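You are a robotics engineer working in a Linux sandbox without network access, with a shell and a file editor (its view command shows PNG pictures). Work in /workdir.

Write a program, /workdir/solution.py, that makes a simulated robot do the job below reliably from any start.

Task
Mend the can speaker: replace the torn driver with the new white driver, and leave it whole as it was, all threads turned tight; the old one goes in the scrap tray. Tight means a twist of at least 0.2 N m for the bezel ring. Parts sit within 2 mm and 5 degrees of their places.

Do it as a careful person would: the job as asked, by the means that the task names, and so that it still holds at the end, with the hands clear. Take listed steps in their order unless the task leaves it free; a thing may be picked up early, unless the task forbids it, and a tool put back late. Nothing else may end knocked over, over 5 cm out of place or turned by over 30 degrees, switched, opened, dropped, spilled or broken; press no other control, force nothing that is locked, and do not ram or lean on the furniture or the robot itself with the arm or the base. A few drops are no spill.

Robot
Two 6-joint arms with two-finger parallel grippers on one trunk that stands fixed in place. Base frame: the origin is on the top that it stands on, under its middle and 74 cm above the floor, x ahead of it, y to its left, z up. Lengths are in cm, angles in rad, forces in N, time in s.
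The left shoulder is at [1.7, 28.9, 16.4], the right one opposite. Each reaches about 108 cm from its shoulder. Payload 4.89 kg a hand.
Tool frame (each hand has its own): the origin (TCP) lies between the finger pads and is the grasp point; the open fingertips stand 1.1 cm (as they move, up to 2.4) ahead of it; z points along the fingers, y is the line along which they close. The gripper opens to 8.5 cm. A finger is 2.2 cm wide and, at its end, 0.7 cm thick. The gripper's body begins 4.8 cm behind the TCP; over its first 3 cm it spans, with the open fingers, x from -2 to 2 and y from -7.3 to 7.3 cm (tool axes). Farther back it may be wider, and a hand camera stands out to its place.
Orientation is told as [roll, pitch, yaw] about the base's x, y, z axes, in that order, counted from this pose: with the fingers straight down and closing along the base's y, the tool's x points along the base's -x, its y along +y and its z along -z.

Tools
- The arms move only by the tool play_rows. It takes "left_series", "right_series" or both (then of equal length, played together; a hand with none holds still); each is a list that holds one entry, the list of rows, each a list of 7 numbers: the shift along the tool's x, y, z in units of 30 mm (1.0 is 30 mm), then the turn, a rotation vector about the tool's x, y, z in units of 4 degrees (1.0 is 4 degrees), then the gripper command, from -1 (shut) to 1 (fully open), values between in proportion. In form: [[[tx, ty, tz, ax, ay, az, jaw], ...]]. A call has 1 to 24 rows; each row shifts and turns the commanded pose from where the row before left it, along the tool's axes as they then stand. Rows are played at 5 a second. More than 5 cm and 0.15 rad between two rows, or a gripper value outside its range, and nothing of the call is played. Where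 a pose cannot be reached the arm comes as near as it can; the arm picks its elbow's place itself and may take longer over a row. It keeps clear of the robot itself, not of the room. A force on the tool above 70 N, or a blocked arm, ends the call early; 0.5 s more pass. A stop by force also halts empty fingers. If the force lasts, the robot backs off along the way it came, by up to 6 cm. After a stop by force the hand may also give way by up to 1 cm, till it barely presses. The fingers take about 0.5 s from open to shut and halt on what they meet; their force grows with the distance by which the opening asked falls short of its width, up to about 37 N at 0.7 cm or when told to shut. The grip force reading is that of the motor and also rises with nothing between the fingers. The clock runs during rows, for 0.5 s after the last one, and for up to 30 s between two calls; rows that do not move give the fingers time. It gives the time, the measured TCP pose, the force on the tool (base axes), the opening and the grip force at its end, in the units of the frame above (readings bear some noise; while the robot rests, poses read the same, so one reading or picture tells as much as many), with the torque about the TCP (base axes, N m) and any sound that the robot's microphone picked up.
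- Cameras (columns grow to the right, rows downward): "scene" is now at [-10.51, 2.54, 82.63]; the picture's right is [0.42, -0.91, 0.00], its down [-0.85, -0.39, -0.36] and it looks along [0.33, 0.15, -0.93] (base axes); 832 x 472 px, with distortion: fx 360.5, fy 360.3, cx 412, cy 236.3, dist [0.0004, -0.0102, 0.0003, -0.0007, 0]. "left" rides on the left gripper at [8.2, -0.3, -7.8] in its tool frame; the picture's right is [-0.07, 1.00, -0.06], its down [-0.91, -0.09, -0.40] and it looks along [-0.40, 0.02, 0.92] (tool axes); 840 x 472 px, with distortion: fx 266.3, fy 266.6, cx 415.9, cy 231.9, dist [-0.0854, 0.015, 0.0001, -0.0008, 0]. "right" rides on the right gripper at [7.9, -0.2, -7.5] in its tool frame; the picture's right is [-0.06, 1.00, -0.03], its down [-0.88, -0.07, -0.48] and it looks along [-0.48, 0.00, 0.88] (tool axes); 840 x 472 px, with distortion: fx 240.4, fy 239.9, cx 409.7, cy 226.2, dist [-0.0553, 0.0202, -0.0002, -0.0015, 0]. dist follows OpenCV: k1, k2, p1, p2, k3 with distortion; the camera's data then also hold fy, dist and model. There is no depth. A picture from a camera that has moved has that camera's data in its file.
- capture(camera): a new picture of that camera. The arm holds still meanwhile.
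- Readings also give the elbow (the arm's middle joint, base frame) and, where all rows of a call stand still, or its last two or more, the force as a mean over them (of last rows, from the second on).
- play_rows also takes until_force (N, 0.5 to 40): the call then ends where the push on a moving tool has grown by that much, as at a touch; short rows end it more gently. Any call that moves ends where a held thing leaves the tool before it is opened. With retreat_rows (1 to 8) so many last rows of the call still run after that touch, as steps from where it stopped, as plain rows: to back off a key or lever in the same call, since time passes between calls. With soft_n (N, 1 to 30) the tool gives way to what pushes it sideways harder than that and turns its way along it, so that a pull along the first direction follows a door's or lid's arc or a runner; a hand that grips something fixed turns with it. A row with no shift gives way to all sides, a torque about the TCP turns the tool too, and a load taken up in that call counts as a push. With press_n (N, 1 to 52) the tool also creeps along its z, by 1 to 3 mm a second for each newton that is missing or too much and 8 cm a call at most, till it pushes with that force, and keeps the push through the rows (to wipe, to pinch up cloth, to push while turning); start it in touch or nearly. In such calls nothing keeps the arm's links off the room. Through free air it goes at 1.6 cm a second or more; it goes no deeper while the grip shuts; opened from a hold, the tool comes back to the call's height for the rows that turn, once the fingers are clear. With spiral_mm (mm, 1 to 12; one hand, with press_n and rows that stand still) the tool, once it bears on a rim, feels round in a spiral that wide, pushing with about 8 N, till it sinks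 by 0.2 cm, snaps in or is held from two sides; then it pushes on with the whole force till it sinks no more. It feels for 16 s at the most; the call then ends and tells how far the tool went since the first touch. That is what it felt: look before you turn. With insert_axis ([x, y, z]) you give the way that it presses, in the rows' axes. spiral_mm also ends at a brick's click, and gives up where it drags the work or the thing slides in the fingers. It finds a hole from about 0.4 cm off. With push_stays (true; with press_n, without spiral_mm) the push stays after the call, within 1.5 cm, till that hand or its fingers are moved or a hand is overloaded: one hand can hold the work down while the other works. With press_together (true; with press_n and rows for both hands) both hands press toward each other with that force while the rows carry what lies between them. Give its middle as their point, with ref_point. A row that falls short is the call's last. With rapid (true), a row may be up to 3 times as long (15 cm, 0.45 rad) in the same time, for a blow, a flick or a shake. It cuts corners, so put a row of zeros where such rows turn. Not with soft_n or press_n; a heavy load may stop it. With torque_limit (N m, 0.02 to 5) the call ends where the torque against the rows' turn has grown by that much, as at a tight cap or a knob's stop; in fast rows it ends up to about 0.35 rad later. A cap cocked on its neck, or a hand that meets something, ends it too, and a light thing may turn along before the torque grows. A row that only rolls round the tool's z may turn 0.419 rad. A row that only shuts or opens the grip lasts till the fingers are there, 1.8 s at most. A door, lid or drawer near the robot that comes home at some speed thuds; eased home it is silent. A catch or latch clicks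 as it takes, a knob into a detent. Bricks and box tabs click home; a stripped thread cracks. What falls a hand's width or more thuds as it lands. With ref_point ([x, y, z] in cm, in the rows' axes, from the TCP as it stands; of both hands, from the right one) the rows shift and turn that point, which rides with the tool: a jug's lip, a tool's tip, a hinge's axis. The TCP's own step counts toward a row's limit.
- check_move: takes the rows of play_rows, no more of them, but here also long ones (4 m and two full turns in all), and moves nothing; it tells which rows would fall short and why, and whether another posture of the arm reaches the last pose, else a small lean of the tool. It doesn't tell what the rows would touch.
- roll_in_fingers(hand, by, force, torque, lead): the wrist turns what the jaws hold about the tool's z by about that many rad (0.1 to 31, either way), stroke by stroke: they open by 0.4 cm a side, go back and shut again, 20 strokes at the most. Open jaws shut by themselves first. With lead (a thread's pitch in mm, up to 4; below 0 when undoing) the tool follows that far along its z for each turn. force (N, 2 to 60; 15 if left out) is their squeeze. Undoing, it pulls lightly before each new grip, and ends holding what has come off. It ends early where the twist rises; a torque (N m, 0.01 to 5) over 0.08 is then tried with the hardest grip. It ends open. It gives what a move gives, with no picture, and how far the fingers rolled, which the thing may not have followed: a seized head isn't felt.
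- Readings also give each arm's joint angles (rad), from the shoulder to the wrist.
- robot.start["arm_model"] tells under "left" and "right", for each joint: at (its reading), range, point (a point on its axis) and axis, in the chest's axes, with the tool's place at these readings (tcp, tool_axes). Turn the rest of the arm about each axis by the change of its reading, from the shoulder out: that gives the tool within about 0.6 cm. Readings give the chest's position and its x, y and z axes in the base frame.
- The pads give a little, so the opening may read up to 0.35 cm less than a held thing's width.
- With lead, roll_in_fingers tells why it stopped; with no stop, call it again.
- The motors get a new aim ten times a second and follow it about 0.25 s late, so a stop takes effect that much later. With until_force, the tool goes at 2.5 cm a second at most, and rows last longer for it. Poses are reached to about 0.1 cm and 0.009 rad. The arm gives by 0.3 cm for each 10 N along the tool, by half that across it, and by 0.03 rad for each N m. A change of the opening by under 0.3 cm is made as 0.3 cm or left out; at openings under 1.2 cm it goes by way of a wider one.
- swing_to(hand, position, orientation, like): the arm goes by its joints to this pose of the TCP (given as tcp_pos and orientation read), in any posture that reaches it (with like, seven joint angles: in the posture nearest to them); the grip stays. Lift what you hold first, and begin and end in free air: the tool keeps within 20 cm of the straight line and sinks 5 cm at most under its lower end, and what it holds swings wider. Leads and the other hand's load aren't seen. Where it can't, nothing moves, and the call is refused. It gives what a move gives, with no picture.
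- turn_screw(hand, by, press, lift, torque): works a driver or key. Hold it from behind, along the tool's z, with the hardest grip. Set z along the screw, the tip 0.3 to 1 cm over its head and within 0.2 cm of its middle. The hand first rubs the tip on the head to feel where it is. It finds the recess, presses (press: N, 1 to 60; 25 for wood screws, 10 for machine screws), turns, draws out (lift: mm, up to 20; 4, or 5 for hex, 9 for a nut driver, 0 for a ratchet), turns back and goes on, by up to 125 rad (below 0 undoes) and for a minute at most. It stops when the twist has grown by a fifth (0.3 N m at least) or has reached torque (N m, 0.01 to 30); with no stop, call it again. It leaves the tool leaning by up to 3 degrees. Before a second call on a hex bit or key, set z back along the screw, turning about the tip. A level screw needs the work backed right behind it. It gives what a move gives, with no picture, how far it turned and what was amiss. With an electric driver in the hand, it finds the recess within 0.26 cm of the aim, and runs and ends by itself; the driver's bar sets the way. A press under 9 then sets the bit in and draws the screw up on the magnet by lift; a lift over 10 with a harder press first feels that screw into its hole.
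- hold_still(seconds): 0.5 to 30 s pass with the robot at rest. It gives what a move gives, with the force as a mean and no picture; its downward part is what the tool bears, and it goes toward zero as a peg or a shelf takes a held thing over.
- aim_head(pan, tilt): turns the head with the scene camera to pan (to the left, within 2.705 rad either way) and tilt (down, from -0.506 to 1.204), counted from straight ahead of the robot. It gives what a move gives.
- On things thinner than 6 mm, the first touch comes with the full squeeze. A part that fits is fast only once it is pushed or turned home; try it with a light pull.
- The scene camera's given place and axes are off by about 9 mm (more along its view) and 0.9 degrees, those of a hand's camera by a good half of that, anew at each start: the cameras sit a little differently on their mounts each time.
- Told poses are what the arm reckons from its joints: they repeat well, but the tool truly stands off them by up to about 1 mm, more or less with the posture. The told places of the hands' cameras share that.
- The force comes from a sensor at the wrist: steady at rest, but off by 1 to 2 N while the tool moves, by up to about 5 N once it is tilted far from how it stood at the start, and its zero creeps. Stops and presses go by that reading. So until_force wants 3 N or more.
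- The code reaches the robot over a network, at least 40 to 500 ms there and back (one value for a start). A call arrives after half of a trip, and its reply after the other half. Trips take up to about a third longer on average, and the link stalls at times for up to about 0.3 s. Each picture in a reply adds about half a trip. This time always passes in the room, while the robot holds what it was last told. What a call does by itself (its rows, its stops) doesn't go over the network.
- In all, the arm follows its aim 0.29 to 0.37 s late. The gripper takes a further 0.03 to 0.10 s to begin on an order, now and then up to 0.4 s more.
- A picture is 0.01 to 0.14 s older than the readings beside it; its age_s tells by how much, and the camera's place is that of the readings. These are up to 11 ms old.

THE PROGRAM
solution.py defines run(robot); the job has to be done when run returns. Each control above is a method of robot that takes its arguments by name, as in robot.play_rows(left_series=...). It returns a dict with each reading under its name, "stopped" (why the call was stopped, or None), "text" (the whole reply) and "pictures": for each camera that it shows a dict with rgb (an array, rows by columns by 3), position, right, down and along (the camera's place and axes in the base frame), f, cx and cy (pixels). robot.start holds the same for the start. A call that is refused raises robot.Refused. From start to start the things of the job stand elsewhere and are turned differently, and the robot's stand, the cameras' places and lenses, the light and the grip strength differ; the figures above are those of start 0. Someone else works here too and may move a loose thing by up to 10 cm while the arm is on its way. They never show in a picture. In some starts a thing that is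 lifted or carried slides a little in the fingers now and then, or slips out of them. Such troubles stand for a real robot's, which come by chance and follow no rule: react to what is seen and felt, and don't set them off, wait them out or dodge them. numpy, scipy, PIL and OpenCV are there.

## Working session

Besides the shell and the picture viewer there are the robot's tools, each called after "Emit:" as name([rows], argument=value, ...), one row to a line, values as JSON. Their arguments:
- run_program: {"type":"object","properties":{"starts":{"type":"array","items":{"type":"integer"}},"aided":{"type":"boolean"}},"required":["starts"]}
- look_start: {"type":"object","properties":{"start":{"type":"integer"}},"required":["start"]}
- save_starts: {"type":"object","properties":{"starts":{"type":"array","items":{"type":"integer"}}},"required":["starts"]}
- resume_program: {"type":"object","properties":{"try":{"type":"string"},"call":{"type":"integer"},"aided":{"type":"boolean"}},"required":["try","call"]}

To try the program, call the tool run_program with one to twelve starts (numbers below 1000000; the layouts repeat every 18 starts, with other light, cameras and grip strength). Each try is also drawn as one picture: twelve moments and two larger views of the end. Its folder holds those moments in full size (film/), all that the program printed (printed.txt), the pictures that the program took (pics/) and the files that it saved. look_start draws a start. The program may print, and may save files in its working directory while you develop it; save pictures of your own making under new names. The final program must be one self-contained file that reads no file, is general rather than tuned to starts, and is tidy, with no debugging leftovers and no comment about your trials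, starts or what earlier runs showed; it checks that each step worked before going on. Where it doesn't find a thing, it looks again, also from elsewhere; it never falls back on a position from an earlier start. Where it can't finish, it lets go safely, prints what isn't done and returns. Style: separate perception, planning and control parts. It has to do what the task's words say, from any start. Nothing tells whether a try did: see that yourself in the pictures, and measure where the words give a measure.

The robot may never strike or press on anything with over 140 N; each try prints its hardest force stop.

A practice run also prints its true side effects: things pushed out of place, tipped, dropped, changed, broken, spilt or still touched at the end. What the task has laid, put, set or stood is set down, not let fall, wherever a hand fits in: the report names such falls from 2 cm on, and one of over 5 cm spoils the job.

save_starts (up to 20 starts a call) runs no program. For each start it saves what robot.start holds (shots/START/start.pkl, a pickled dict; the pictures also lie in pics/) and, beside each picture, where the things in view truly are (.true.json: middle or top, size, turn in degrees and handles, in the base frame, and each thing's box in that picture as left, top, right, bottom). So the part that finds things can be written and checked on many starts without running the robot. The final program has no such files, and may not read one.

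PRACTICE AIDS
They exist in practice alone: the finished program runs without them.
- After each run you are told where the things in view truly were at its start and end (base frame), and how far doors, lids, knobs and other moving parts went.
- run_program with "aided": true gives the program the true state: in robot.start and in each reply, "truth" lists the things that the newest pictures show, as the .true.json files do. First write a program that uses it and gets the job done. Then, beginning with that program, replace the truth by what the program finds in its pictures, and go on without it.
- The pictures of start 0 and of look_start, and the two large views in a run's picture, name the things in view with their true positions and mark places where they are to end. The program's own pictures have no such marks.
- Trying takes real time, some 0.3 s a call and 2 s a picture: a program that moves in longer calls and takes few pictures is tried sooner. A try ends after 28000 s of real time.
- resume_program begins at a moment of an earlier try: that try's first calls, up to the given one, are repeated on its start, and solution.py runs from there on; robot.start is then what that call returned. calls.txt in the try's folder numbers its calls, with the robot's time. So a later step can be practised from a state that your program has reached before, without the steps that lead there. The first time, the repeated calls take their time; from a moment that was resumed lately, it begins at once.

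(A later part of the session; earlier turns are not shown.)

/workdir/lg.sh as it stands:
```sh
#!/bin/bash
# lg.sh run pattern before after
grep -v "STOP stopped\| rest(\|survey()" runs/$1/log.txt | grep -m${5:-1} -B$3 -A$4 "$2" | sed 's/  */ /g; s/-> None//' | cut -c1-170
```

```bash
cd /workdir && for s in 182 187 190 179; do echo == $s; awk '/practice topple/{p=1} p' runs/046_start$s/log.txt | grep "shut_on.*driver\|truth.*driver\|FAIL\|anywhere\|CPU\|lower" | sed 's/  */ /g' | cut -d' ' -f3- | cut -c1-120 | head -24; done; ./lg.sh 046_start182 "no clear way" 6 2
```

```text
== 182
#200 FAIL move(torn driver Carry(left t0 0>0 [ 12.93 -10.35 -0.07])) practice topple of the torn driver
#204 truth torn driver [25.9, 1.7, 1.3] yaw -49.0 tilt 63
#223 anywhere torn driver pic 37 8 Round [22.9 -5.64 -0.47 0. 0.98] err [-3. -7.34 1.23] 4s
#240 lower([24.91 18. 2.03 -1.83 0.01]) -> -0.02 
#248 FAIL sight(torn driver) the torn driver is not where it was
#271 anywhere torn driver pic 47 8 Lying [26.02 2.5 -0.47 1.58 0.98] err [0.12 0.8 1.23] 4s
#279 shut_on(left torn driver) -> None w 2.49 [26.01 1.82 2.02 -0. 0.01] [-0.3 0.9 2.3]
#286 lower([ 12.91 -10.36 3.4 0. 0.01]) -> -1.00 
#292 truth torn driver [14.4, -11.5, 1.7] yaw -32.0 tilt 63
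#311 anywhere torn driver pic 55 8 Round [ 14.07 -11.34 -0.07 0. 0.98] err [-0.33 0.16 1.13] 0s
#317 shut_on(right white driver) -> None w 4.29 [18.04 15.12 3.68 -0.08 0. ] [-0.1 0.3 3.3]
#318 FAIL go(right [ 9.57 10.75 6.44 -0.48 -1.01]) the right hand was held up (there is no clear way)
#318 CPU 10
#325 lower([23. -4.02 3.68 -0.26 0. ]) -> -0.01 
#331 truth white driver [23.0, -3.9, 0.9] yaw -126.0 tilt 0
#341 shut_on(left white driver) -> None w 4.29 [23.02 -3.97 3.66 -0.26 0. ] [0.4 0.6 0.1]
#344 truth white driver [21.6, 3.4, 10.3] yaw -126.0 tilt 0
#347 lower([18.96 4.09 7.5 -0.26 0. ]) -> 0.00 
#355 truth white driver [19.0, 4.1, 4.7] yaw -126.0 tilt 0
#383 lower([19.06 4.09 7.96 0. -0. ]) -> -0.05 
#416 lower([19.02 4.13 7.06 0. -0. ]) -> 0.30 
lower([17.17 3.1 4.36 -0.44 -0. ]) -> 0.00 
truth white driver [17.2, 3.2, 4.7] yaw -127.0 tilt 0
== 187
#166 FAIL move(torn driver Carry(left t0 0>0 [14.8 -9.38 -0.43])) practice topple of the torn driver
#170 truth torn driver [26.8, -9.8, 1.1] yaw -15.0 tilt 63
#189 anywhere torn driver pic 36 8 Lying [ 26.26 -10.32 -0.83 -2.23 1.09] err [-0.54 -0.52 1.67] 4s
#197 shut_on(right torn driver) -> None w 2.80 [26.61 -9.78 1.69 -0.84 0. ] [0.3 0. 0.5]
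#202 lower([15.46 -8.44 3.18 -0.17 0. ]) -> -1.15 
#208 truth torn driver [15.6, -7.4, 1.4] yaw 24.0 tilt 63
#227 anywhere torn driver pic 44 8 Round [15.22 -8.34 -0.43 0. 1.09] err [-0.38 -0.94 1.67] 0s
#237 shut_on(right white driver) -> None w 4.72 [13.28 22.99 4.4 0. 0.01] [-0.2 -0.2 0. ]
#242 FAIL fit(white driver) practice topple of the white driver
#247 truth white driver [20.8, 24.2, 2.0] yaw 180.0 tilt 63
#266 anywhere white driver pic 53 8 Lying [21.12 23.66 0.07 -1.37 1.09] err [ 0.32 -0.54 1.47] 4s
#272 shut_on(right white driver) -> None w 2.76 [21.01 24.31 2.57 0.03 0. ] [-0.2 -0.6 3. ]
#280 lower([21.02 21.99 3.66 0. 0. ]) -> -1.11 
#287 truth white driver [20.7, 23.0, 2.0] yaw 175.0 tilt 63
#306 anywhere white driver pic 61 8 Lying [20.74 22.42 0.07 -1.58 1.09] err [ 0.04 -0.58 1.27] 5s
#306 anywhere grille pic 61 8 Round [23.72 12.14 -0.83 0. 1.09] err [ 0.02 -0.36 -0.03] 1s
#312 shut_on(right white driver) -> None w 2.80 [20.76 23.02 2.55 0. -0. ] [-0.5 0.2 0.3]
#317 lower([21.01 21.93 3.64 0. -0. ]) -> -1.11 
#324 truth white driver [21.2, 23.0, 2.0] yaw 174.0 tilt 63
#343 anywhere white driver pic 69 8 Lying [21.36 22.42 0.07 -1.51 1.09] err [ 0.16 -0.58 1.47] 4s
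#351 shut_on(right white driver) -> None w 4.76 [21.54 21.69 3.09 -1.34 0.87] [-1.9 0.5 0.5]
#360 lower([ 24.86 -11.75 2.69 -1.05 -0.21]) -> -0.06 
#366 truth white driver [25.0, -11.9, 0.6] yaw -179.0 tilt 0
#385 anywhere white driver pic 77 8 Round [ 25.12 -11.78 -0.83 0. 1.09] err [ 0.12 0.12 -0.03] 4s
== 190
#161 FAIL move(torn driver Carry(right* t0 0>0 [ 9.25 17.55 -0.17])) practice topple of the torn driver
#166 truth torn driver [22.4, 20.0, 1.2] yaw 70.0 tilt 63
#185 anywhere torn driver pic 36 8 Lying [23. 19.4 -0.57 -0.86 1.01] err [ 0.6 -0.6 1.53] 5s
#194 shut_on(right torn driver) -> None w 2.55 [22.57 19.9 1.88 0.53 0. ] [ 0. -0.9 1.8]
#202 lower([ 9.26 17.54 3.29 0.52 0. ]) -> -0.70 
#209 truth torn driver [9.2, 18.5, 1.6] yaw 58.0 tilt 63
#228 anywhere torn driver pic 44 8 Round [ 8.84 19. -0.17 0. 1.01] err [-0.36 0.5 1.53] 0s
#235 shut_on(left white driver) -> None w 4.35 [ 17.88 -11.24 3.62 0.35 0.01] [ 0. -0.1 1.1]
#237 FAIL go(left [12.42 -4.76 6.34 -0.49 1.01]) the left hand was held up (stopped in row 23 (left hand): the held thin
#241 truth white driver [11.2, -4.9, 0.8] yaw -18.0 tilt 0
#260 anywhere white driver pic 53 8 Round [11.36 -4.64 -0.57 0. 1.01] err [ 0.16 0.26 -0.07] 4s
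#269 FAIL shut_on(left white driver) the white driver is not between the left hand's fingers
#273 truth white driver [16.6, -5.3, 0.8] yaw -16.0 tilt 0
#292 anywhere white driver pic 62 8 Round [16.74 -5.02 -0.57 0. 1.01] err [ 0.14 0.28 -0.07] 4s
#301 shut_on(left white driver) -> None w 4.39 [16.69 -5.21 3.69 0.53 0.01] [-0.6 0.1 0.8]
#304 truth white driver [21.3, 4.8, 10.3] yaw -21.0 tilt 0
#307 lower([19.16 3.5 7.63 0.52 0.01]) -> -0.02 
#315 truth white driver [19.2, 3.5, 4.7] yaw -21.0 tilt 0
#340 lower([19.1 3.46 7.94 0.09 -0. ]) -> 0.06 
#373 lower([19.1 3.43 7.05 0. 0. ]) -> 0.23 
== 179
#168 FAIL move(torn driver Carry(left t0 0>0 [16. -9.6 -0.29])) practice topple of the torn driver
#172 truth torn driver [10.8, 16.3, 1.1] yaw -125.0 tilt 63
#191 anywhere torn driver pic 36 8 Lying [11.6 15.92 -0.69 -0.29 1.07] err [ 0.8 -0.38 1.71] 5s
#197 shut_on(right torn driver) -> None w 2.73 [10.99 16.1 1.74 1.13 0. ] [0.2 0. 0.1]
#205 lower([16.03 -9.61 3.21 1.13 0. ]) -> -1.11 
#212 truth torn driver [15.0, -9.3, 1.5] yaw -128.0 tilt 63
#231 anywhere torn driver pic 44 8 Round [ 14.65 -10.6 -0.29 0. 1.07] err [-0.35 -1.3 1.51] 0s
#240 shut_on(left white driver) -> None w 4.64 [27.28 11.14 3.58 0.79 -0. ] [ 0.1 -0.6 0.1]
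#245 FAIL fit(white driver) practice topple of the white driver
#249 truth white driver [25.4, 13.3, 1.1] yaw 102.0 tilt 63
#268 anywhere white driver pic 53 8 Lying [26.24 13.64 -0.69 0.5 1.07] err [0.84 0.34 1.71] 4s
#276 shut_on(left white driver) -> None w 2.73 [25.72 13.26 1.78 -0.89 -0. ] [-0.6 -0.5 -0.1]
#281 lower([25.07 15.94 2.85 -0.87 -0. ]) -> -1.08 
#287 truth white driver [24.4, 15.2, 1.1] yaw 113.0 tilt 63
#306 anywhere white driver pic 61 8 Lying [25.1 15.64 -0.69 0.72 1.07] err [0.7 0.44 1.71] 4s
#314 shut_on(left white driver) -> None w 2.73 [24.58 15.19 1.7 -0.69 -0. ] [-0.4 -0.9 0.2]
#322 lower([24.98 15.99 2.77 -0.7 -0. ]) -> -1.09 
#328 truth white driver [24.6, 15.1, 1.1] yaw 124.0 tilt 63
#347 anywhere white driver pic 69 8 Lying [25.1 15.76 -0.69 0.94 1.07] err [0.5 0.66 1.71] 4s
#355 shut_on(left white driver) -> None w 4.60 [25.82 16.39 2.07 0.79 1.09] [-1.2 0.3 -1. ]
#363 lower([25.03 13.94 2.85 0.79 -0. ]) -> 0.07 
#369 truth white driver [25.2, 13.7, 0.7] yaw 100.0 tilt 0
#388 anywhere white driver pic 77 8 Round [25.12 13.64 -0.69 0. 1.07] err [-0.08 -0.06 0.01] 4s
#395 shut_on(left white driver) -> None w 4.55 [25.17 13.7 3.55 0.78 -0. ] [-0.4 -0.7 0.1]
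 609.2 #311 go(left [30. 16. 36. 0. 0.5])  
 609.2 #311 reach_for(right white driver -0.09 0.00)
 615.0 #313 go(right [20.69 14.88 9.25 -0.09 0. ])  
 615.0 #314 sight(white driver)
 615.0 #314 look white driver pic 63 moved [-0.16 0.04 0. ] err [-0.06 -0.06 -0.07] score 0.98
 622.2 #317 shut_on(right white driver)  w 4.29 [18.04 15.12 3.68 -0.08 0. ] [-0.1 0.3 3.3]
 624.0 #318 FAIL go(right [ 9.57 10.75 6.44 -0.48 -1.01]) the right hand was held up (there is no clear way)
 624.0 #318 recover()
 624.0 #318 note_loss()
```

```bash
cd /workdir && ls && wc -l src/* && cat src/0_head.py src/1_robot.py src/2_things.py
```

```text
build.sh
cal.py
cal2.py
ex0.py
kin.py
lg.sh
lib0.py
m0.py
model0.py
mos.py
pics
rep.py
runs
shots
solution.py
src
start0
t1.py
tmp
    42 src/0_head.py
   180 src/1_robot.py
   251 src/2_things.py
   324 src/3_see.py
   168 src/4_plan.py
   246 src/4b_grasp.py
   108 src/5_control.py
   379 src/6_skills.py
   200 src/7_job.py
    27 src/dev_drop.py
    24 src/dev_fault.py
    24 src/dev_len.py
   103 src/dev_log.py
    10 src/dev_probe.py
    21 src/dev_survey.py
    14 src/dev_truth.py
  2121 total
"""Mend the can speaker: swap its torn driver for the white one.

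Lengths are in cm, angles in rad, forces in N and torques in N m.  A hand's pose is the array
[x, y, z, yaw, tilt] of its TCP: the fingers always close along a level line, and a positive tilt
leans the hand toward the yaw direction with its camera on the upper side.
"""
from contextlib import suppress
from dataclasses import dataclass, field, replace
from functools import cache, partial, reduce
from itertools import product

import cv2
import numpy as np
from scipy.optimize import least_squares
from scipy.spatial.transform import Rotation

SIDES = ("left", "right")
OTHER = {"left": "right", "right": "left"}
UP = np.array([0.0, 0.0, 1.0])
DEG = np.pi / 180


class Failure(Exception):
    """A step did not work."""


class Missed(Failure):
    """A thing is not as it was thought to be."""

    def __init__(self, thing, complaint):
        super().__init__(f"the {thing.name} {complaint}")
        self.thing = thing


class Blocked(Failure):
    """A hand could not get to this pose."""

    def __init__(self, side, pose, reason):
        super().__init__(f"the {side} hand was held up ({reason})")
        self.side, self.pose = side, pose


# ======================================================================================
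# Model of the robot
# ======================================================================================

FULL_OPENING = 8.5
FINGERS_DOWN = np.diag([-1.0, 1.0, -1.0])
MIRROR = {"left": np.array([1.0, 1.0, 1.0]), "right": np.array([1.0, -1.0, 1.0])}
SHOULDER = np.array([6.0, 42.0, 16.4])
UPPER_ARM, FOREARM, WRIST_OFFSET, WRIST_LINK, HAND_LENGTH = 42.5, 39.2, 13.4, 10.0, 24.2
JOINT_RANGE = np.array([[-2.8, 2.8], [-1.5, 1.8], [0.3, 2.8], [-1.0, 4.6], [0.3, 2.8], [-2.95, 2.95]])
LINK_RADII = (9.4, 7.0, 7.5, 6.5, 5.3, 5.0, 5.0, 4.6)
LINK_BALLS = (3, 3, 9, 4, 10, 4, 4, 4)
LINK_MARGINS = (0.0, 2.1, 2.1, 2.1, 4.0, 0.0, 0.0, 0.0)
LINK_OF_BALL = np.repeat(np.arange(len(LINK_BALLS)), LINK_BALLS)
ALONG_LINK = np.concatenate([np.linspace(0, 1, count) for count in LINK_BALLS])


def dot(a, b):
    return np.einsum("...i,...i", a, b)


def distance(a, b):
    """How far apart two places are on the table."""
    return np.linalg.norm(a[..., :2] - b[..., :2], axis=-1)


def heading(angle):
    """Level unit vectors that point along the given angles."""
    return np.stack([np.cos(angle), np.sin(angle), np.zeros_like(angle, dtype=float)], axis=-1)


def tool_axes(poses):
    """The tool's x, y and z axes as columns, for one pose or many."""
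    yaw, tilt = poses[..., 3], poses[..., 4:]
    ahead, cos, sin = heading(yaw), np.cos(tilt), np.sin(tilt)
    return np.stack([sin * UP - cos * ahead, heading(yaw + np.pi / 2), -cos * UP - sin * ahead], axis=-1)


def shifted(poses, shift):
    return poses + np.asarray(shift) @ np.eye(3, 5)


def mirrored(side, left_pose):
    sign = MIRROR[side][1]
    return np.multiply(left_pose, [1, sign, 1, sign, 1])


def fingertip_reach(opening):
    """How far the fingertips stand ahead of the TCP; they swing on an arc as the jaws move."""
    swing = 0.6556 - (FULL_OPENING - opening) / 11.43
    return 1.1 + 5.45 * (np.sqrt(1 - swing ** 2) - 0.755)


def joint_angles(side, poses):
    """Elbow-up inverse kinematics; NaN where a pose is out of reach."""
    axes = tool_axes(poses)
    x, z = axes[:, :, 0] * MIRROR[side], axes[:, :, 2] * MIRROR[side]
    wrist = poses[:, :3] * MIRROR[side] - HAND_LENGTH * z - SHOULDER
    with np.errstate(invalid="ignore"):
        pan = np.arctan2(wrist[:, 1], wrist[:, 0])
        pan += np.arcsin(WRIST_OFFSET / np.hypot(wrist[:, 0], wrist[:, 1]))
        ahead = heading(pan)
        pitch = np.arctan2(-dot(z, ahead), -z[:, 2])
        link = np.cos(pitch)[:, None] * ahead - np.sin(pitch)[:, None] * UP
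        end = wrist - WRIST_LINK * link
        out, high = dot(end, ahead), end[:, 2]
        elbow = np.arccos((out ** 2 + high ** 2 - UPPER_ARM ** 2 - FOREARM ** 2) / (2 * UPPER_ARM * FOREARM))
        lift = np.arctan2(out, high) - np.arctan2(FOREARM * np.sin(elbow), UPPER_ARM + FOREARM * np.cos(elbow))
        bend = np.arccos(-dot(z, np.cross(UP, ahead)))
        roll = np.arctan2(dot(x, np.cross(z, link)), -dot(x, link))
    return np.c_[-pan, lift, elbow, lift + elbow - pitch, bend, roll]


def unwound(side, poses):
    """The same poses with the yaw counted as the wrist winds, so that they can be blended."""
    joints = np.nan_to_num(joint_angles(side, poses))
    wound = (joints[:, 5] - joints[:, 0]) * MIRROR[side][1]
    result = poses.copy()
    result[:, 3] += 2 * np.pi * np.round((wound - poses[:, 3]) / (2 * np.pi))
    return result


def hand_balls(opening):
    """Balls [x, y, z, radius] in the tool frame that cover the gripper and its camera."""
    tip, half = fingertip_reach(opening), opening / 2
    one_side = [[x, half + 0.7, tip - back, 0.7] for back in (0.7, 1.65, 2.6, 3.6) for x in (-0.5, 0.5)]
    one_side += [[0, half + 0.7, tip - 5, 1.5], [0, half + 2.1, tip - 5.4, 1.5],
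                 [0, half / 2 + 3.7, tip / 2 - 7, 1.5], [0, half / 7 + 5, tip - 9.9, 1.5],
                 [0, half / 3 + 1.3, -6.4, 2.1], [0, 2.6, -8.8, 2.3],
                 [-4.3, 0.8, -9, 1.45], [-4.3, 0.8, -11, 1.45]]
    middle = [[0, 0, -6.6, 2.1], [0, 0, -10.6, 3.8], [0, 0, -13, 3.9], [8.5, -0.2, -9, 1.9], [5.8, 0, -10.3, 1.2]]
    return np.vstack([one_side, np.array(one_side) * [1, -1, 1, 1], middle])


def arm_balls(side, poses, carried):
    """Centres (pose, ball, xyz) and radii of balls that cover an arm and the balls it carries."""
    joints = joint_angles(side, poses)
    axes = tool_axes(poses)
    ahead = heading(-joints[:, 0])
    inward = np.cross(ahead, UP)

    def pitched(angle):
        return np.sin(angle)[:, None] * ahead + np.cos(angle)[:, None] * UP

    upper = pitched(joints[:, 1])
    fore = pitched(joints[:, 1] + joints[:, 2])
    link = pitched(joints[:, 1] + joints[:, 2] - joints[:, 3] + np.pi / 2)
    along = axes[:, :, 2] * MIRROR[side]
    shoulder = np.broadcast_to(SHOULDER, ahead.shape)
    elbow = shoulder + 0.7 * inward + UPPER_ARM * upper
    wrist1 = elbow + FOREARM * fore
    wrist2 = wrist1 + 12.7 * inward
    wrist3 = wrist2 + WRIST_LINK * link
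    links = [(shoulder - 12 * UP, shoulder + UP),
             (shoulder + 5 * inward, shoulder + 15 * inward),
             (shoulder + 15 * inward - 2.5 * upper, shoulder + 15 * inward + UPPER_ARM * upper),
             (elbow + inward, elbow + 12 * inward),
             (elbow + 3 * fore, wrist1 - 2 * fore),
             (wrist1 - 2 * inward, wrist2 - 3 * inward),
             (wrist2 - 2 * link, wrist3 - 2 * link),
             (wrist3 - 2 * along, wrist3 + 8 * along)]
    starts, ends = np.transpose(links, (1, 2, 0, 3))[:, :, LINK_OF_BALL]
    centres = [(starts + ALONG_LINK[:, None] * (ends - starts)) * MIRROR[side],
               poses[:, None, :3] + carried[:, :3] @ axes.transpose(0, 2, 1)]
    return np.concatenate(centres, axis=1), np.r_[np.repeat(LINK_RADII, LINK_BALLS), carried[:, 3]]


@dataclass
class Hand:
    """A hand's pose and opening, with balls in its tool frame that cover what it holds."""
    pose: np.ndarray
    opening: float = FULL_OPENING
    load: np.ndarray = field(default_factory=lambda: np.zeros((0, 4)))

    def balls(self):
        return np.vstack([hand_balls(self.opening), self.load])

    def margins(self):
        """For each of the arm's balls, the distance that the robot itself keeps from it."""
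        return np.r_[np.repeat(LINK_MARGINS, LINK_BALLS), np.zeros(len(self.balls()))]


def outside(*excesses):
    """Signed distance from a solid, given the excess over its half size along each axis."""
    beyond = np.sqrt(sum(np.maximum(excess, 0) ** 2 for excess in excesses))
    return beyond + np.minimum(reduce(np.maximum, excesses), 0)


@dataclass
class Box:
    centre: np.ndarray
    half: np.ndarray
    axes: np.ndarray = field(default_factory=lambda: np.eye(3))

    def distance(self, points):
        return outside(*(np.abs(points @ axis - self.centre @ axis) - half for axis, half in zip(self.axes.T, self.half)))


@dataclass
class Cylinder:
    foot: np.ndarray
    radius: float
    height: float
    axis: np.ndarray = field(default_factory=UP.copy)

    def distance(self, points):
        offsets = points - self.foot
        along = offsets @ self.axis
        across = np.sqrt(np.abs(dot(offsets, offsets) - along ** 2))
        return outside(across - self.radius, np.abs(along - self.height / 2) - self.height / 2)


MAST = (Cylinder(np.array([0, 0, -1.0]), 6.5, 2.0),
        Cylinder(np.zeros(3), 5.7, 8.0),
        Box(np.array([-2.0, 0, 9.2]), np.array([10.2, 2.8, 1.5])),
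        Cylinder(np.array([0, 0, 10.0]), 2.5, 75.0, np.array([-0.21, 0, 0.978])),
        Cylinder(np.array([-13.0, 0, 76.0]), 8.0, 14.0))
ARM_FEET = tuple(Box(SHOULDER * MIRROR[side] * [1, 1, 0], np.array([9.0, 9.0, 8.0])) for side in SIDES)


# ======================================================================================
# Models of the things.  A thing's place is the array [x, y, z, yaw, scale] of its foot.
# ======================================================================================

TILTS = tuple(np.array([0, 12, -12, 24, -24, 35, -35, 50]) * DEG)


@dataclass(frozen=True)
class Rim:
    """A circular edge with more of a colour cue inside than outside (less, if weight < 0).

    It shows at the height `near` where the wall faces the camera and at `far` elsewhere;
    NaN stands for a side on which it does not show.
    """
    radius: float
    near: float
    far: float
    cue: str
    weight: float = 1.0


@dataclass(frozen=True, eq=False)
class Round:
    """An upright round part, at scale 1."""
    name: str
    radius: float
    height: float
    rims: tuple
    seat: float = 0.0          # height of its foot in the whole speaker
    grip_height: float = 0.0   # where the pads press on it
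    tip_height: float = 0.0    # how far down the fingertips may reach
    grip_radius: float = 0.0   # its radius where the pads press, if that is not its widest
    tilts: tuple = TILTS       # those that the hand may have as it sets the part down
    turn: float = 0.0          # by how much more the hand is tilted as it takes the part up
    headroom: float = 3.4      # how far the hand has to rise from its grip to be clear
    colourless: bool = False   # whether its rim is white or grey
    bore: float = 3.85         # opening at which both fingertips land on its top
    proud: float = 0.0         # how far above its seat it rests when it is only laid on
    slide: float = 1.2         # how far it can slide in the fingers and still be held
    lean: float = 0.0

    def edges(self, places, eye, count):
        outward = heading(np.linspace(0, 2 * np.pi, count, endpoint=False))
        foot, scale = places[:, None, :3], places[:, None, 4:]
        facing = ((eye - places[:, :3]) @ outward.T)[..., None] / scale
        for rim in self.rims:
            height = np.where(facing > rim.radius, rim.near, rim.far)
            yield foot + scale * (rim.radius * outward + height * UP), outward, rim.cue, rim.weight

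    def solid(self, place):
        return Cylinder(place[:3], self.radius * place[4], self.height * place[4])


class Lying(Round):
    """A driver on its side.  Its place is under the middle of its flange, and it faces toward its yaw."""

    def edges(self, places, eye, count):
        foot, yaw, scale = places[:, None, :3], places[:, None, 3], places[:, None, 4:]
        axis, across = np.sin(self.lean) * heading(yaw) + np.cos(self.lean) * UP, heading(yaw + np.pi / 2)
        angles = np.linspace(0, 2 * np.pi, count, endpoint=False)[:, None]
        outward = np.cos(angles) * across + np.sin(angles) * np.cross(axis, across)
        face = foot + scale * (self.grip_height * UP + 0.28 * axis)
        face[dot(eye - face, axis) < 0.2 * np.linalg.norm(eye - face, axis=-1)] = np.nan
        for rim in self.rims:
            yield face + scale * rim.radius * outward, outward, rim.cue, rim.weight

    def solid(self, place):
        return super().solid(shifted(place, -0.5 * heading(place[3])))


@dataclass(frozen=True, eq=False)
class Panel:
    """A rectangular face whose middle is at the given height; it may lean up toward its yaw."""
    name: str
    length: float
    width: float
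    height: float
    cue: str
    lean: float = 0.0
    spots: tuple = ()          # round prints on it: (along, across, radius, cue)
    wall: float = 0.0          # how far its sides reach down from the face

    @property
    def radius(self):
        return np.hypot(self.length, self.width) / 2

    def axes(self, yaw):
        along = np.cos(self.lean) * heading(yaw) + np.sin(self.lean) * UP
        return along, heading(yaw + np.pi / 2)

    def edges(self, places, eye, count):
        along, across = self.axes(places[:, None, 3])
        foot, scale = places[:, None, :3], places[:, None, 4:]
        spread = np.linspace(-0.42, 0.42, count // 4)[:, None]
        for outward, depth, side in ((along, self.length, across * self.width), (across, self.width, along * self.length)):
            for sign in (-1, 1):
                points = foot + scale * (self.height * UP + sign * outward * depth / 2 + spread * side)
                points[..., 2] -= self.wall * (dot(eye - points, sign * outward) > 0)
                yield points, sign * outward, self.cue, 1.0
        angles = np.linspace(0, 2 * np.pi, count // 4, endpoint=False)[:, None]
        outward = np.cos(angles) * along + np.sin(angles) * across
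        for up, aside, radius, cue in self.spots:
            yield foot + scale * (self.height * UP + up * along + aside * across + radius * outward), outward, cue, 1.0

    def solid(self, place):
        along, across = self.axes(place[3])
        normal = np.cross(along, across)
        half = np.array([self.length, self.width, 2 * self.height]) * place[4] / 2
        return Box(place[:3] + half[2] * (UP - normal), half, np.c_[along, across, normal])


def driver(name, cue):
    return Round(name, 2.18, 2.6, seat=3.9, grip_height=2.3, tip_height=1.95, rims=(Rim(1.82, 2.58, 2.58, cue, -1.0),))


def on_its_side(part):
    return Lying(part.name, part.radius, 4.2, part.rims, grip_height=2.1, headroom=4.4, lean=63 * DEG)


def on_its_face(part):
    return replace(part, grip_radius=1.28, tip_height=1.7, rims=(
        Rim(2.18, 0.1, 0.8, "any"), Rim(1.2, 2.58, 2.58, "any"), Rim(1.25, 1.7, np.nan, part.rims[0].cue, -2.0)))


WHITE_DRIVER = replace(driver("white driver", "white"), colourless=True)
TORN_DRIVER = driver("torn driver", "red")
BRASS_DRIVER = driver("brass driver", "light")
TOPPLED = {TORN_DRIVER: (on_its_side(TORN_DRIVER), on_its_face(TORN_DRIVER)),
           WHITE_DRIVER: (replace(on_its_side(WHITE_DRIVER), turn=63 * DEG),
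                          replace(on_its_face(WHITE_DRIVER), turn=-90 * DEG, tilts=(55 * DEG, 61 * DEG, 67 * DEG)))}
GRILLE = Round("grille", 2.39, 1.3, seat=6.2, grip_height=0.5, tip_height=0.15, tilts=TILTS[:3], colourless=True, bore=0.0,
               rims=(Rim(2.38, 0.93, 0.93, "any"), Rim(1.8, 1.28, 1.28, "any", 0.4), Rim(1.57, 1.3, 1.3, "light", -0.3)))
HOLE_COUNT, HOLE_PITCH, HOLE_HEIGHT = 199, 0.222, 1.37
RING = Round("bezel ring", 2.79, 2.4, seat=5.1, grip_height=1.6, tip_height=0.3, tilts=TILTS[:-1], proud=0.36, slide=2.35,
             rims=(Rim(2.74, 0.0, 2.4, "orange"), Rim(1.93, 2.4, np.nan, "orange", -1.0)))
CAN = Round("can", 2.75, 5.7, grip_height=4.0, tip_height=1.0, headroom=6.2, slide=2.35, rims=(
    Rim(2.75, 0.0, np.nan, "teal"),))
CAN_FOOT = replace(CAN, grip_height=2.2, tip_height=0.6, headroom=8.2)
CAN_NECK = Rim(2.42, 5.05, np.nan, "teal", -1.0)
CAN_BORE = Rim(1.78, 5.65, 5.05, "teal")
RING_LIP = Rim(1.93, np.nan, 7.5, "orange", -1.0)
TRAY = Panel("scrap tray", 12.0, 9.8, 1.9, "yellow", wall=1.9)
TRAY_FLOOR = 0.4
BOARD = Panel("spares board", 17.0, 17.0, 0.9, "light")
LEAFLET = Panel("leaflet", 28.6, 40.5, 12.8, "white", lean=60 * DEG, spots=(
    (-8.2, -13.4, 4.9, "orange"), (-6.7, 12.8, 2.0, "orange"), (-10.0, -0.5, 2.9, "teal"),
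    (3.2, 13.2, 3.8, "teal"), (1.8, -0.2, 2.3, "teal"), (1.6, -13.2, 2.2, "teal")))


def can_with(parts):
    """The can with the given parts stacked on it, as one shape."""
    rims = (*CAN.rims, RING_LIP if RING in parts else CAN_NECK)
    if not parts:
        return replace(CAN, rims=(*rims, CAN_BORE))
    top = parts[-1]
    raised = (replace(rim, near=rim.near + top.seat, far=rim.far + top.seat) for rim in top.rims)
    return replace(CAN, height=top.seat + top.height, rims=(*rims, *raised))


SPEAKER = can_with([TORN_DRIVER, GRILLE, RING])
MENDED = [WHITE_DRIVER, GRILLE, RING]
PARTS = (RING, TORN_DRIVER, WHITE_DRIVER, GRILLE)
LOOSE_THINGS = (TRAY, BOARD, CAN, *PARTS, BRASS_DRIVER)
TIGHT = 0.2
THREAD_TURN, THREAD_LEAD = 640 * DEG, 0.2 / (2 * np.pi)


@dataclass
class World:
    """What is known about the things.

    `stack` lists the parts on the can; one that also has a place of its own is not properly seated.
    `toppled` gives the shapes of parts that are not upright, `last_seen` the last places of things that went missing.
    `clutter` are solids at places where something may stand, until the next look over the table.
    `snags` are the occasions on which a hand was held up by something that the model lacks.
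    """
    table: float = 0.0
    scale: float = 1.03
    front_edge: tuple = (np.inf, 0.0)
    places: dict = field(default_factory=dict)
    stack: list = field(default_factory=lambda: [TORN_DRIVER, GRILLE, RING])
    toppled: dict = field(default_factory=dict)
    last_seen: dict = field(default_factory=dict)
    clutter: list = field(default_factory=list)
    snags: list = field(default_factory=list)

    def shape(self, thing):
        return can_with(self.stack) if thing is CAN else self.toppled.get(thing, thing)

    def seat(self, part):
        return shifted(self.places[CAN], part.seat * self.scale * UP)

    def place(self, thing):
        return self.places[thing] if thing in self.places else self.seat(thing)

    def remove(self, part):
        self.places.pop(part, None)
        self.toppled.pop(part, None)
        self.stack = [other for other in self.stack if other is not part]

    def lose_track_of(self, thing):
        if thing in self.places:
            self.last_seen[thing] = self.places[thing]
            self.clutter.append(self.shape(thing).solid(self.places[thing]))
            self.remove(thing)

    def note(self, thing, shape, place):
        """Takes in where and in what shape a thing was found; pictures do not tell how the can is turned."""
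        if thing is CAN:
            place[3] = self.last_seen.get(CAN, place)[3]
        self.places[thing] = place
        if shape is not thing:
            self.toppled[thing] = shape
        if place[2] > self.table + CAN.height / 2:
            self.stack.append(thing)

    def resize(self, table, scale):
        """Takes over better figures for the table's height and the size of the speaker's parts."""
        for thing, place in self.places.items():
            place[2] += table - self.table
            place[4] = scale if isinstance(thing, Round) else place[4]
        self.table, self.scale = table, scale

    def solids(self, without=()):
        return self.clutter + [self.shape(thing).solid(place) for thing, place in self.places.items()
                               if thing not in (*without, *self.stack)]

    def edge_distance(self, points):
        """How far the points are from the table's front edge; negative beyond it."""
        return self.front_edge[0] + self.front_edge[1] * points[..., 1] - points[..., 0]

    def support(self, place, among=(CAN, TRAY, BOARD)):
        """The thing that a foot at this place stands on, or None for the table."""
        for thing in among:
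            if thing in self.places:
                point = np.r_[place[:2], self.places[thing][2] + 0.3]
                if thing.solid(self.places[thing]).distance(point) < 0.8:
                    return thing
        return None

    def standing(self, spot):
        """The place of a part that stands at this spot, on the table or on what lies there."""
        rise = {None: 0.0, TRAY: TRAY_FLOOR, BOARD: BOARD.height}[self.support(spot, (TRAY, BOARD))]
        return np.array([spot[0], spot[1], self.table + rise, 0.0, self.scale])

    def moved(self, thing, place):
        """The world with the thing upright at the given place."""
        toppled = {part: shape for part, shape in self.toppled.items() if part is not thing}
        return replace(self, places={**self.places, thing: place}, toppled=toppled)
```

```bash
cd /workdir && cat src/3_see.py
```

```text
# ======================================================================================
# Perception
# ======================================================================================

LIKELY, AGREED, CERTAIN, UNMISTAKABLE = 0.35, 0.57, 0.6, 0.66


def colour_cues(rgb):
    """Maps that rise by about one or more across the edge of a thing of that colour."""
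    red, green, blue = cv2.split(np.log(rgb + 8))
    light = (red + green + blue) / 3
    redness = np.log(np.maximum(rgb[..., 0] - rgb[..., 1], 0) + 10)
    return {"orange": np.minimum(red - green, green - blue) / 0.5 + redness,
            "red": redness / 0.5,
            "teal": (np.minimum(green, blue) - red) / 0.4,
            "yellow": (green - blue - np.abs(red - green)) / 0.4,
            "light": light / 0.4,
            "white": (2 * blue - light) / 0.5,
            "any": cv2.GaussianBlur(cv2.merge([light, 3 * (red - green), 3 * (green - blue)]), (0, 0), 1.0) / 0.06}


class View:
    """A picture with its camera; `fix` is the mount's error as a turn and a shift in camera axes."""

    def __init__(self, picture, fix=np.zeros(6)):
        self.lens = picture
        self.rgb = cv2.GaussianBlur(np.asarray(picture["rgb"], np.float32), (0, 0), 0.6)
        self.cues = colour_cues(self.rgb)
        told_axes = np.array([picture["right"], picture["down"], picture["along"]], float).T
        self.axes = told_axes @ Rotation.from_rotvec(fix[:3]).as_matrix()
        self.eye = np.array(picture["position"], float) + told_axes @ fix[3:]

    def project(self, points):
        x, y, depth = np.moveaxis(((points - self.eye) @ self.axes).astype(np.float32), -1, 0)
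        depth = np.where(depth > 0.35 * np.hypot(x, y), depth, np.float32(np.nan))
        x, y = x / depth, y / depth
        k1, k2, p1, p2, k3 = map(float, self.lens.get("dist", np.zeros(5)))
        r2 = x * x + y * y
        stretch = 1 + r2 * (k1 + r2 * (k2 + r2 * k3)) + 2 * (p1 * y + p2 * x)
        return (self.lens["cx"] + self.lens["f"] * (x * stretch + p2 * r2),
                self.lens["cy"] + self.lens.get("fy", self.lens["f"]) * (y * stretch + p1 * r2))

    def sample(self, image, points):
        """The image's values at the points; NaN where they are out of the picture."""
        columns, rows = (np.nan_to_num(pixels, nan=-9).astype(np.float32) for pixels in self.project(points))
        return cv2.remap(image, columns, rows, cv2.INTER_LINEAR, borderValue=(np.nan,) * 3)

    def change(self, image, points, step):
        return self.sample(image, points - step) - self.sample(image, points + step)

    def contrast(self, cue, points, step):
        """From -1 to 1: how the cue falls across an edge, or for "any" how edge-like the picture is there."""
        across = self.change(self.cues[cue], points, step)
        if cue != "any":
            return np.tanh(across)
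        along = self.change(self.cues[cue], points, np.cross(UP, step))
        return (dot(across, across) - dot(along, along)) / (dot(across, across) + dot(along, along) + 1)

    def likeness(self, shape, places, reach):
        """For each place, how well the colours on both sides of the shape's edges agree: up to 1."""
        total = weights = 0
        for points, outward, cue, weight in shape.edges(places, self.eye, 32):
            total += weight * np.nan_to_num(self.contrast(cue, points, reach * outward)).mean(axis=1)
            weights += abs(weight) * np.isfinite(points[..., 2]).mean(axis=1)
        return total / np.maximum(weights, 1e-6)

    def stain(self, shape, place):
        """How much yellower than under any lamp the rim of a white or grey shape would be at this place."""
        if isinstance(shape, Panel) or not shape.colourless:
            return 0.0
        points, outward, _, _ = next(shape.edges(place[None], self.eye, 40))
        rim = points + place[4] * (0.92 * shape.radius - shape.rims[0].radius) * outward
        red, _, blue = np.nan_to_num(self.sample(self.rgb, rim))[0].T + 8
        return max(np.median(np.log(red / blue)) - 0.27, 0.0)


def lattice(spread, step):
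    """All combinations of whole steps within plus or minus the spread."""
    counts = np.floor(np.asarray(spread) / step + 1e-6)
    axes = [np.arange(-count, count + 1) for count in counts]
    return np.stack(np.meshgrid(*axes, indexing="ij"), axis=-1).reshape(-1, len(counts)) * step


def scan(view, shape, guess, spread, reach):
    """Likeness of the shape on a lattice of places round the guess."""
    step = reach * np.array([1, 1, 1, 1 / shape.radius, 0.5 / shape.radius])
    places = guess + lattice(spread, step)
    chunks = np.array_split(places, 1 + len(places) // 1000)
    return places, np.concatenate([view.likeness(shape, chunk, reach) for chunk in chunks])


def peaks(places, scores, count):
    """The best few places that lie well apart."""
    for _ in range(count):
        best = places[np.argmax(scores)]
        yield best
        scores = np.where(distance(places, best) < 3, -np.inf, scores)


def match(view, shape, guess, spread, reach):
    places, scores = scan(view, shape, guess, spread, reach)
    return places[np.argmax(scores)], scores.max()


def edge_offsets(view, shape, place, window):
    """Points of the shape's sharp edges, their outward directions and how far out each edge shows."""
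    steps = np.linspace(-window, window, 41)
    pixel = 0.7 * np.linalg.norm(place[:3] + shape.height * UP - view.eye) / view.lens["f"]
    found = []
    for points, outward, cue, weight in shape.edges(place[None], view.eye, 120):
        probes, step = points[0][:, None] + steps[:, None] * outward[:, None], pixel * outward[:, None]
        agrees = 0 if cue == "any" else np.tanh(3 * weight * view.change(view.cues[cue], probes, step))
        strength = np.nan_to_num(np.linalg.norm(view.change(view.rgb, probes, step), axis=-1) * (1 + agrees))
        best = strength.argmax(axis=1)
        clear = (strength.max(axis=1) > 12) & (best > 0) & (best < len(steps) - 1)
        found.append((points[0][clear], outward[clear], steps[best[clear]]))
    return [np.concatenate(column) for column in zip(*found)]


def pinpoint(view, shape, place, free_height=False):
    """Fits a round shape to the sharp edges near it."""
    for window in (0.3, 0.18, 0.12):
        points, outward, offsets = edge_offsets(view, shape, place, window)
        rays = points - view.eye
        slopes = np.c_[outward[:, :2], -free_height * dot(outward, rays) / rays[:, 2]]
        shift = np.zeros(3)
        for tolerance in np.geomspace(window, 0.025, 8):
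            weights = 1 / (1 + ((offsets - slopes @ shift) / tolerance) ** 2)
            shift = np.linalg.solve(slopes.T * weights @ slopes + 0.01 * np.eye(3), slopes.T * weights @ offsets)
        place = shifted(place, shift)
    return place


def centre_on_holes(view, place):
    """The grille's place by the middle of the holes in its face, provided that they all show."""
    points = place[:3] + place[4] * (HOLE_HEIGHT * UP + lattice([2.2, 2.2, 0], 0.02)).reshape(221, 221, 3)
    light = cv2.GaussianBlur(np.nan_to_num(view.sample(view.cues["light"], points)), (0, 0), 1.5)
    depth = np.min([np.roll(light, step, (0, 1)) + np.roll(light, -step, (0, 1)) - 2 * light
                    for step in np.array([[5, 0], [4, 4], [0, 5], [4, -4]])], axis=0)
    holes = points[(depth == cv2.dilate(depth, np.ones((9, 9)))) & (depth > 0.3 * np.percentile(depth, 99))]
    neighbours = np.sum(np.abs(distance(holes[:, None], holes) / place[4] - HOLE_PITCH) < 0.06, axis=1)
    holes = holes[(neighbours >= 3) & (distance(holes, place) < 2.0 * place[4])]
    return np.r_[holes.mean(axis=0)[:2], place[2:]] if abs(len(holes) - HOLE_COUNT) < 10 else place


def look(view, shape, place, spread=1.0, free_height=False):
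    """A round shape's exact place if it shows near the given one, else None."""
    place, score = match(view, shape, place, [spread, spread, spread * free_height, 0, 0], 0.16)
    if score < LIKELY:
        return None
    place = pinpoint(view, shape, place, free_height)
    return centre_on_holes(view, place) if shape is GRILLE else place


def screens(world, thing):
    """The solids behind which the thing may be hidden."""
    return [*MAST, *world.solids(without=(thing, TRAY, BOARD))]


def is_hidden(view, places, solids):
    """For each place, whether a solid stands on it or close before it in the line of sight."""
    rays = view.eye - places[..., :3]
    probes = places[..., :3] + np.multiply.outer([0.5, 2.0, 4.0, 6.0], rays / rays[..., 2:])
    return sum((solid.distance(probes).min(axis=0) < 0.5 for solid in solids), np.zeros(places.shape[:-1])) > 0


def find(views, shape, guess, spread, least_score, solids=()):
    """Searches an area, except where the solids hide it, and blends the views that show the shape."""
    flat = isinstance(shape, Panel)
    coarse, fine = (1.2, 0.45) if flat else (0.3, 0.2)
    nearby = [2.4, 2.4, 0, flat * 1.4 / shape.radius, 0.07 if flat else 0.1]
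    best_score, best_fits = least_score, None
    for view in views:
        places, scores = scan(view, shape, guess, spread, coarse)
        likely = scores > 0.3 * least_score
        scores[likely] *= ~is_hidden(view, places[likely], solids)
        for peak in peaks(places, scores, 1 if flat else 5):
            fits = []
            for other in views:
                place, score = match(other, shape, peak, nearby, fine)
                fits.append((place, score * ~is_hidden(other, place[None], solids)[0] - 2 * other.stain(shape, place)))
            if max(score for _, score in fits) > best_score:
                best_score, best_fits = max(score for _, score in fits), fits
    if best_fits is None:
        return None
    return np.mean([place for place, score in best_fits if score > 0.75 * best_score], axis=0)


def find_leaflet(overview, views, table):
    """The leaflet stands facing the work, beyond it or behind the mast; the views show only parts of it."""
    for x, yaw in ((38.0, 0.0), (-20.0, np.pi)):
        place = find([overview], LEAFLET, np.array([x, 0, table, yaw, 1]), [15, 25, 0, 0.6, 0], 0.25)
        if place is not None:
            for reach in (0.7, 0.3):
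                places = place + lattice([5, 5, 0, 2, 2], 1) * reach * [1, 1, 0, 0.04, 0.04]
                place = places[np.argmax(sum(view.likeness(LEAFLET, places, reach) for view in views))]
            return place
    return None


def find_front_edge(views, world):
    """The table's front edge as [x at y = 0, slope]: the clearest line beyond all that stands on it."""
    lines = np.array([35.0, 0.0]) + lattice([25, 0.4], np.array([0.5, 0.02]))
    for thing, place in world.places.items():
        lines = lines[lines @ [1, place[1]] > min(place[0] + 0.6 * thing.radius, 55)]
    ys = np.linspace(-35, 35, 60)
    points = np.stack(np.broadcast_arrays(lines[:, :1] + lines[:, 1:] * ys, ys, world.table), axis=-1)
    contrast = 0
    for view in views:
        before, beyond = (np.log(view.sample(view.rgb, points + [step, 0, 0]) + 8) for step in (-1.5, 1.5))
        change = np.nan_to_num(before - beyond)
        tint = change - 0.75 * change.mean(axis=-1, keepdims=True)
        contrast += np.linalg.norm(np.median(tint, axis=1), axis=-1)
    return lines[np.argmax(contrast)]


def search_area(world, thing):
    """A first guess and how far to search round it: near where the thing was last, or else all over the table."""
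    middle, spread = (world.last_seen[thing][:2], (15, 15)) if thing in world.last_seen else ((16, 0), (25, 45))
    return np.r_[middle, world.table + 0.3, 0, world.scale], spread


def find_on_table(views, world, thing):
    shape, (guess, spread) = world.shape(thing), search_area(world, thing)
    if isinstance(shape, Panel):
        return find(views, shape, np.r_[guess[:2], world.table, 0, 1], [*spread, 0, np.pi / 2, 0], CERTAIN)
    place = find(views, shape, guess, [*spread, 0, 0, 0.07], CERTAIN, screens(world, thing))
    return None if place is None else world.standing(place)


def odd_spots(views, world, part):
    """Places where something unknown of a part's size stands out from the ground, the most distinct first."""
    points = np.array([16, 0, world.table]) + lattice([26, 46, 0], 0.5).reshape(105, 185, 3)
    layers = []
    for view in views:
        colours = np.log(view.sample(view.rgb, points + 1.2 * UP) + 8)
        change = colours - cv2.medianBlur(np.uint8(45 * np.nan_to_num(colours)), 21) / 45
        oddness = np.minimum(np.linalg.norm(change - 0.7 * change.mean(axis=-1, keepdims=True), axis=-1) / 0.45, 1)
        oddness[view.sample(view.cues["yellow"], points + 1.2 * UP) > 1.5] = 0
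        hidden = is_hidden(view, points, [*ARM_FEET, *screens(world, part)])
        layers.append(np.ma.array(oddness, mask=np.isnan(oddness) | hidden))
    oddness = np.ma.median(np.ma.stack(layers), axis=0).filled(0)
    blobs = cv2.GaussianBlur(oddness, (0, 0), 2.0) - 0.7 * cv2.GaussianBlur(oddness, (0, 0), 5.0)
    blobs *= (blobs == cv2.dilate(blobs, np.ones((5, 5)))) & (world.edge_distance(points) > 0)
    return [world.standing(spot) for spot in peaks(points.reshape(-1, 3), blobs.ravel(), 20)]


def agreed_match(views, shape, place, spread):
    """The place near the given one that fits best in three views at once, and its score."""
    steps = np.array([1, 1, 1, 0.6, 1])
    for reach, step, extent in ((0.3, 0.36, spread), (0.2, 0.12, np.minimum(spread, 0.48 * steps))):
        places = place + lattice(extent, step * steps)
        scores = np.array([view.likeness(shape, places, reach) for view in views])
        best = np.argmax(np.sort(scores, axis=0)[-3:].sum(axis=0))
        place = places[best]
    scores = scores[:, best] - [2 * view.stain(shape, place) for view in views]
    return place, np.sort(scores)[-3:].sum() / 3


def identify(views, world, part, spots, least_score):
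    """The shape and place of the part if it stands or lies at one of the spots; no place if it does not show."""
    best = part, None
    for spot in spots:
        showing = [view for view in views if not is_hidden(view, spot, screens(world, part))] or views
        for shape in (part, *TOPPLED.get(part, ())):
            place, score = agreed_match(showing, shape, spot, [2.2, 2.2, 0, np.pi * bool(shape.lean), 0])
            if score > least_score:
                best, least_score = (shape, place), score
    return best


def find_on_can(views, world, part):
    place, score = agreed_match(views, part, world.seat(part), [2.4, 2.4, 1.1, 0, 0])
    return place if score > CERTAIN else None


def find_in_tray(views, world):
    """Where something lies in the tray, whichever way up; None if the tray is empty."""
    tray = TRAY.solid(world.places[TRAY])
    points = tray.centre + lattice([*tray.half[:2] - 1.3, 0], 0.25) @ tray.axes.T
    hues = [np.nan_to_num(view.sample(view.cues["yellow"], points[None]))[0] for view in views]
    covered = np.all([hue < 0.4 * np.percentile(hues, 80) for hue in hues], axis=0)
    return world.standing(points[covered].mean(axis=0)) if covered.mean() > 0.03 else None


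def is_in_place(views, world, thing):
    """Whether the thing still shows where it was seen or left last."""
    if thing not in world.places:
        return False
    reach, least = (0.45, CERTAIN) if isinstance(thing, Panel) else (0.2, LIKELY)
    return any(match(view, shape, world.places[thing], [0.6, 0.6, 0, 0, 0], reach)[1] > least
               for view in views for shape in {thing, world.shape(thing)})


def sighting(view, shape, place):
    """What solve_mounts needs to know of one picture of the whole speaker; None if it does not show."""
    place = look(view, shape, place, 2.9, free_height=True)
    if place is None:
        return None
    return view.eye, view.axes, ((place[:3] - view.eye) / place[4] + shape.height * UP) @ view.axes


def solve_mounts(sightings, top, scale):
    """The hand cameras' mount errors, with the speaker's top and scale, from each hand's sightings.

    A sighting is the camera's told place and axes and the top as seen in these axes at scale 1.
    """
    def misfit(unknown):
        hands = unknown[4:].reshape(2, 3, 3)
        terms = [(hands / np.array([[0.008], [0.5], [0.06]])).ravel()]
        for side, (turn, shift, arm_error) in zip(SIDES, hands):
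            for eye, axes, seen in sightings[side]:
                error = ((unknown[:3] + arm_error - eye) @ axes - shift) @ Rotation.from_rotvec(turn).as_matrix()
                error -= unknown[3] * seen
                depth_error = seen * (error @ seen) / (seen @ seen)
                terms.append((error - 0.75 * depth_error) / (0.002 * np.linalg.norm(seen)))
        return np.concatenate(terms)

    result = least_squares(misfit, np.r_[top, scale, np.zeros(18)], loss="soft_l1")
    if min(map(len, sightings.values())) < 4 or np.sum(np.abs(result.fun) > 10) > 3:
        raise Failure("the pictures of the speaker do not agree")
    return dict(zip(SIDES, result.x[4:].reshape(2, 9)[:, :6])), result.x[:3], result.x[3]
```

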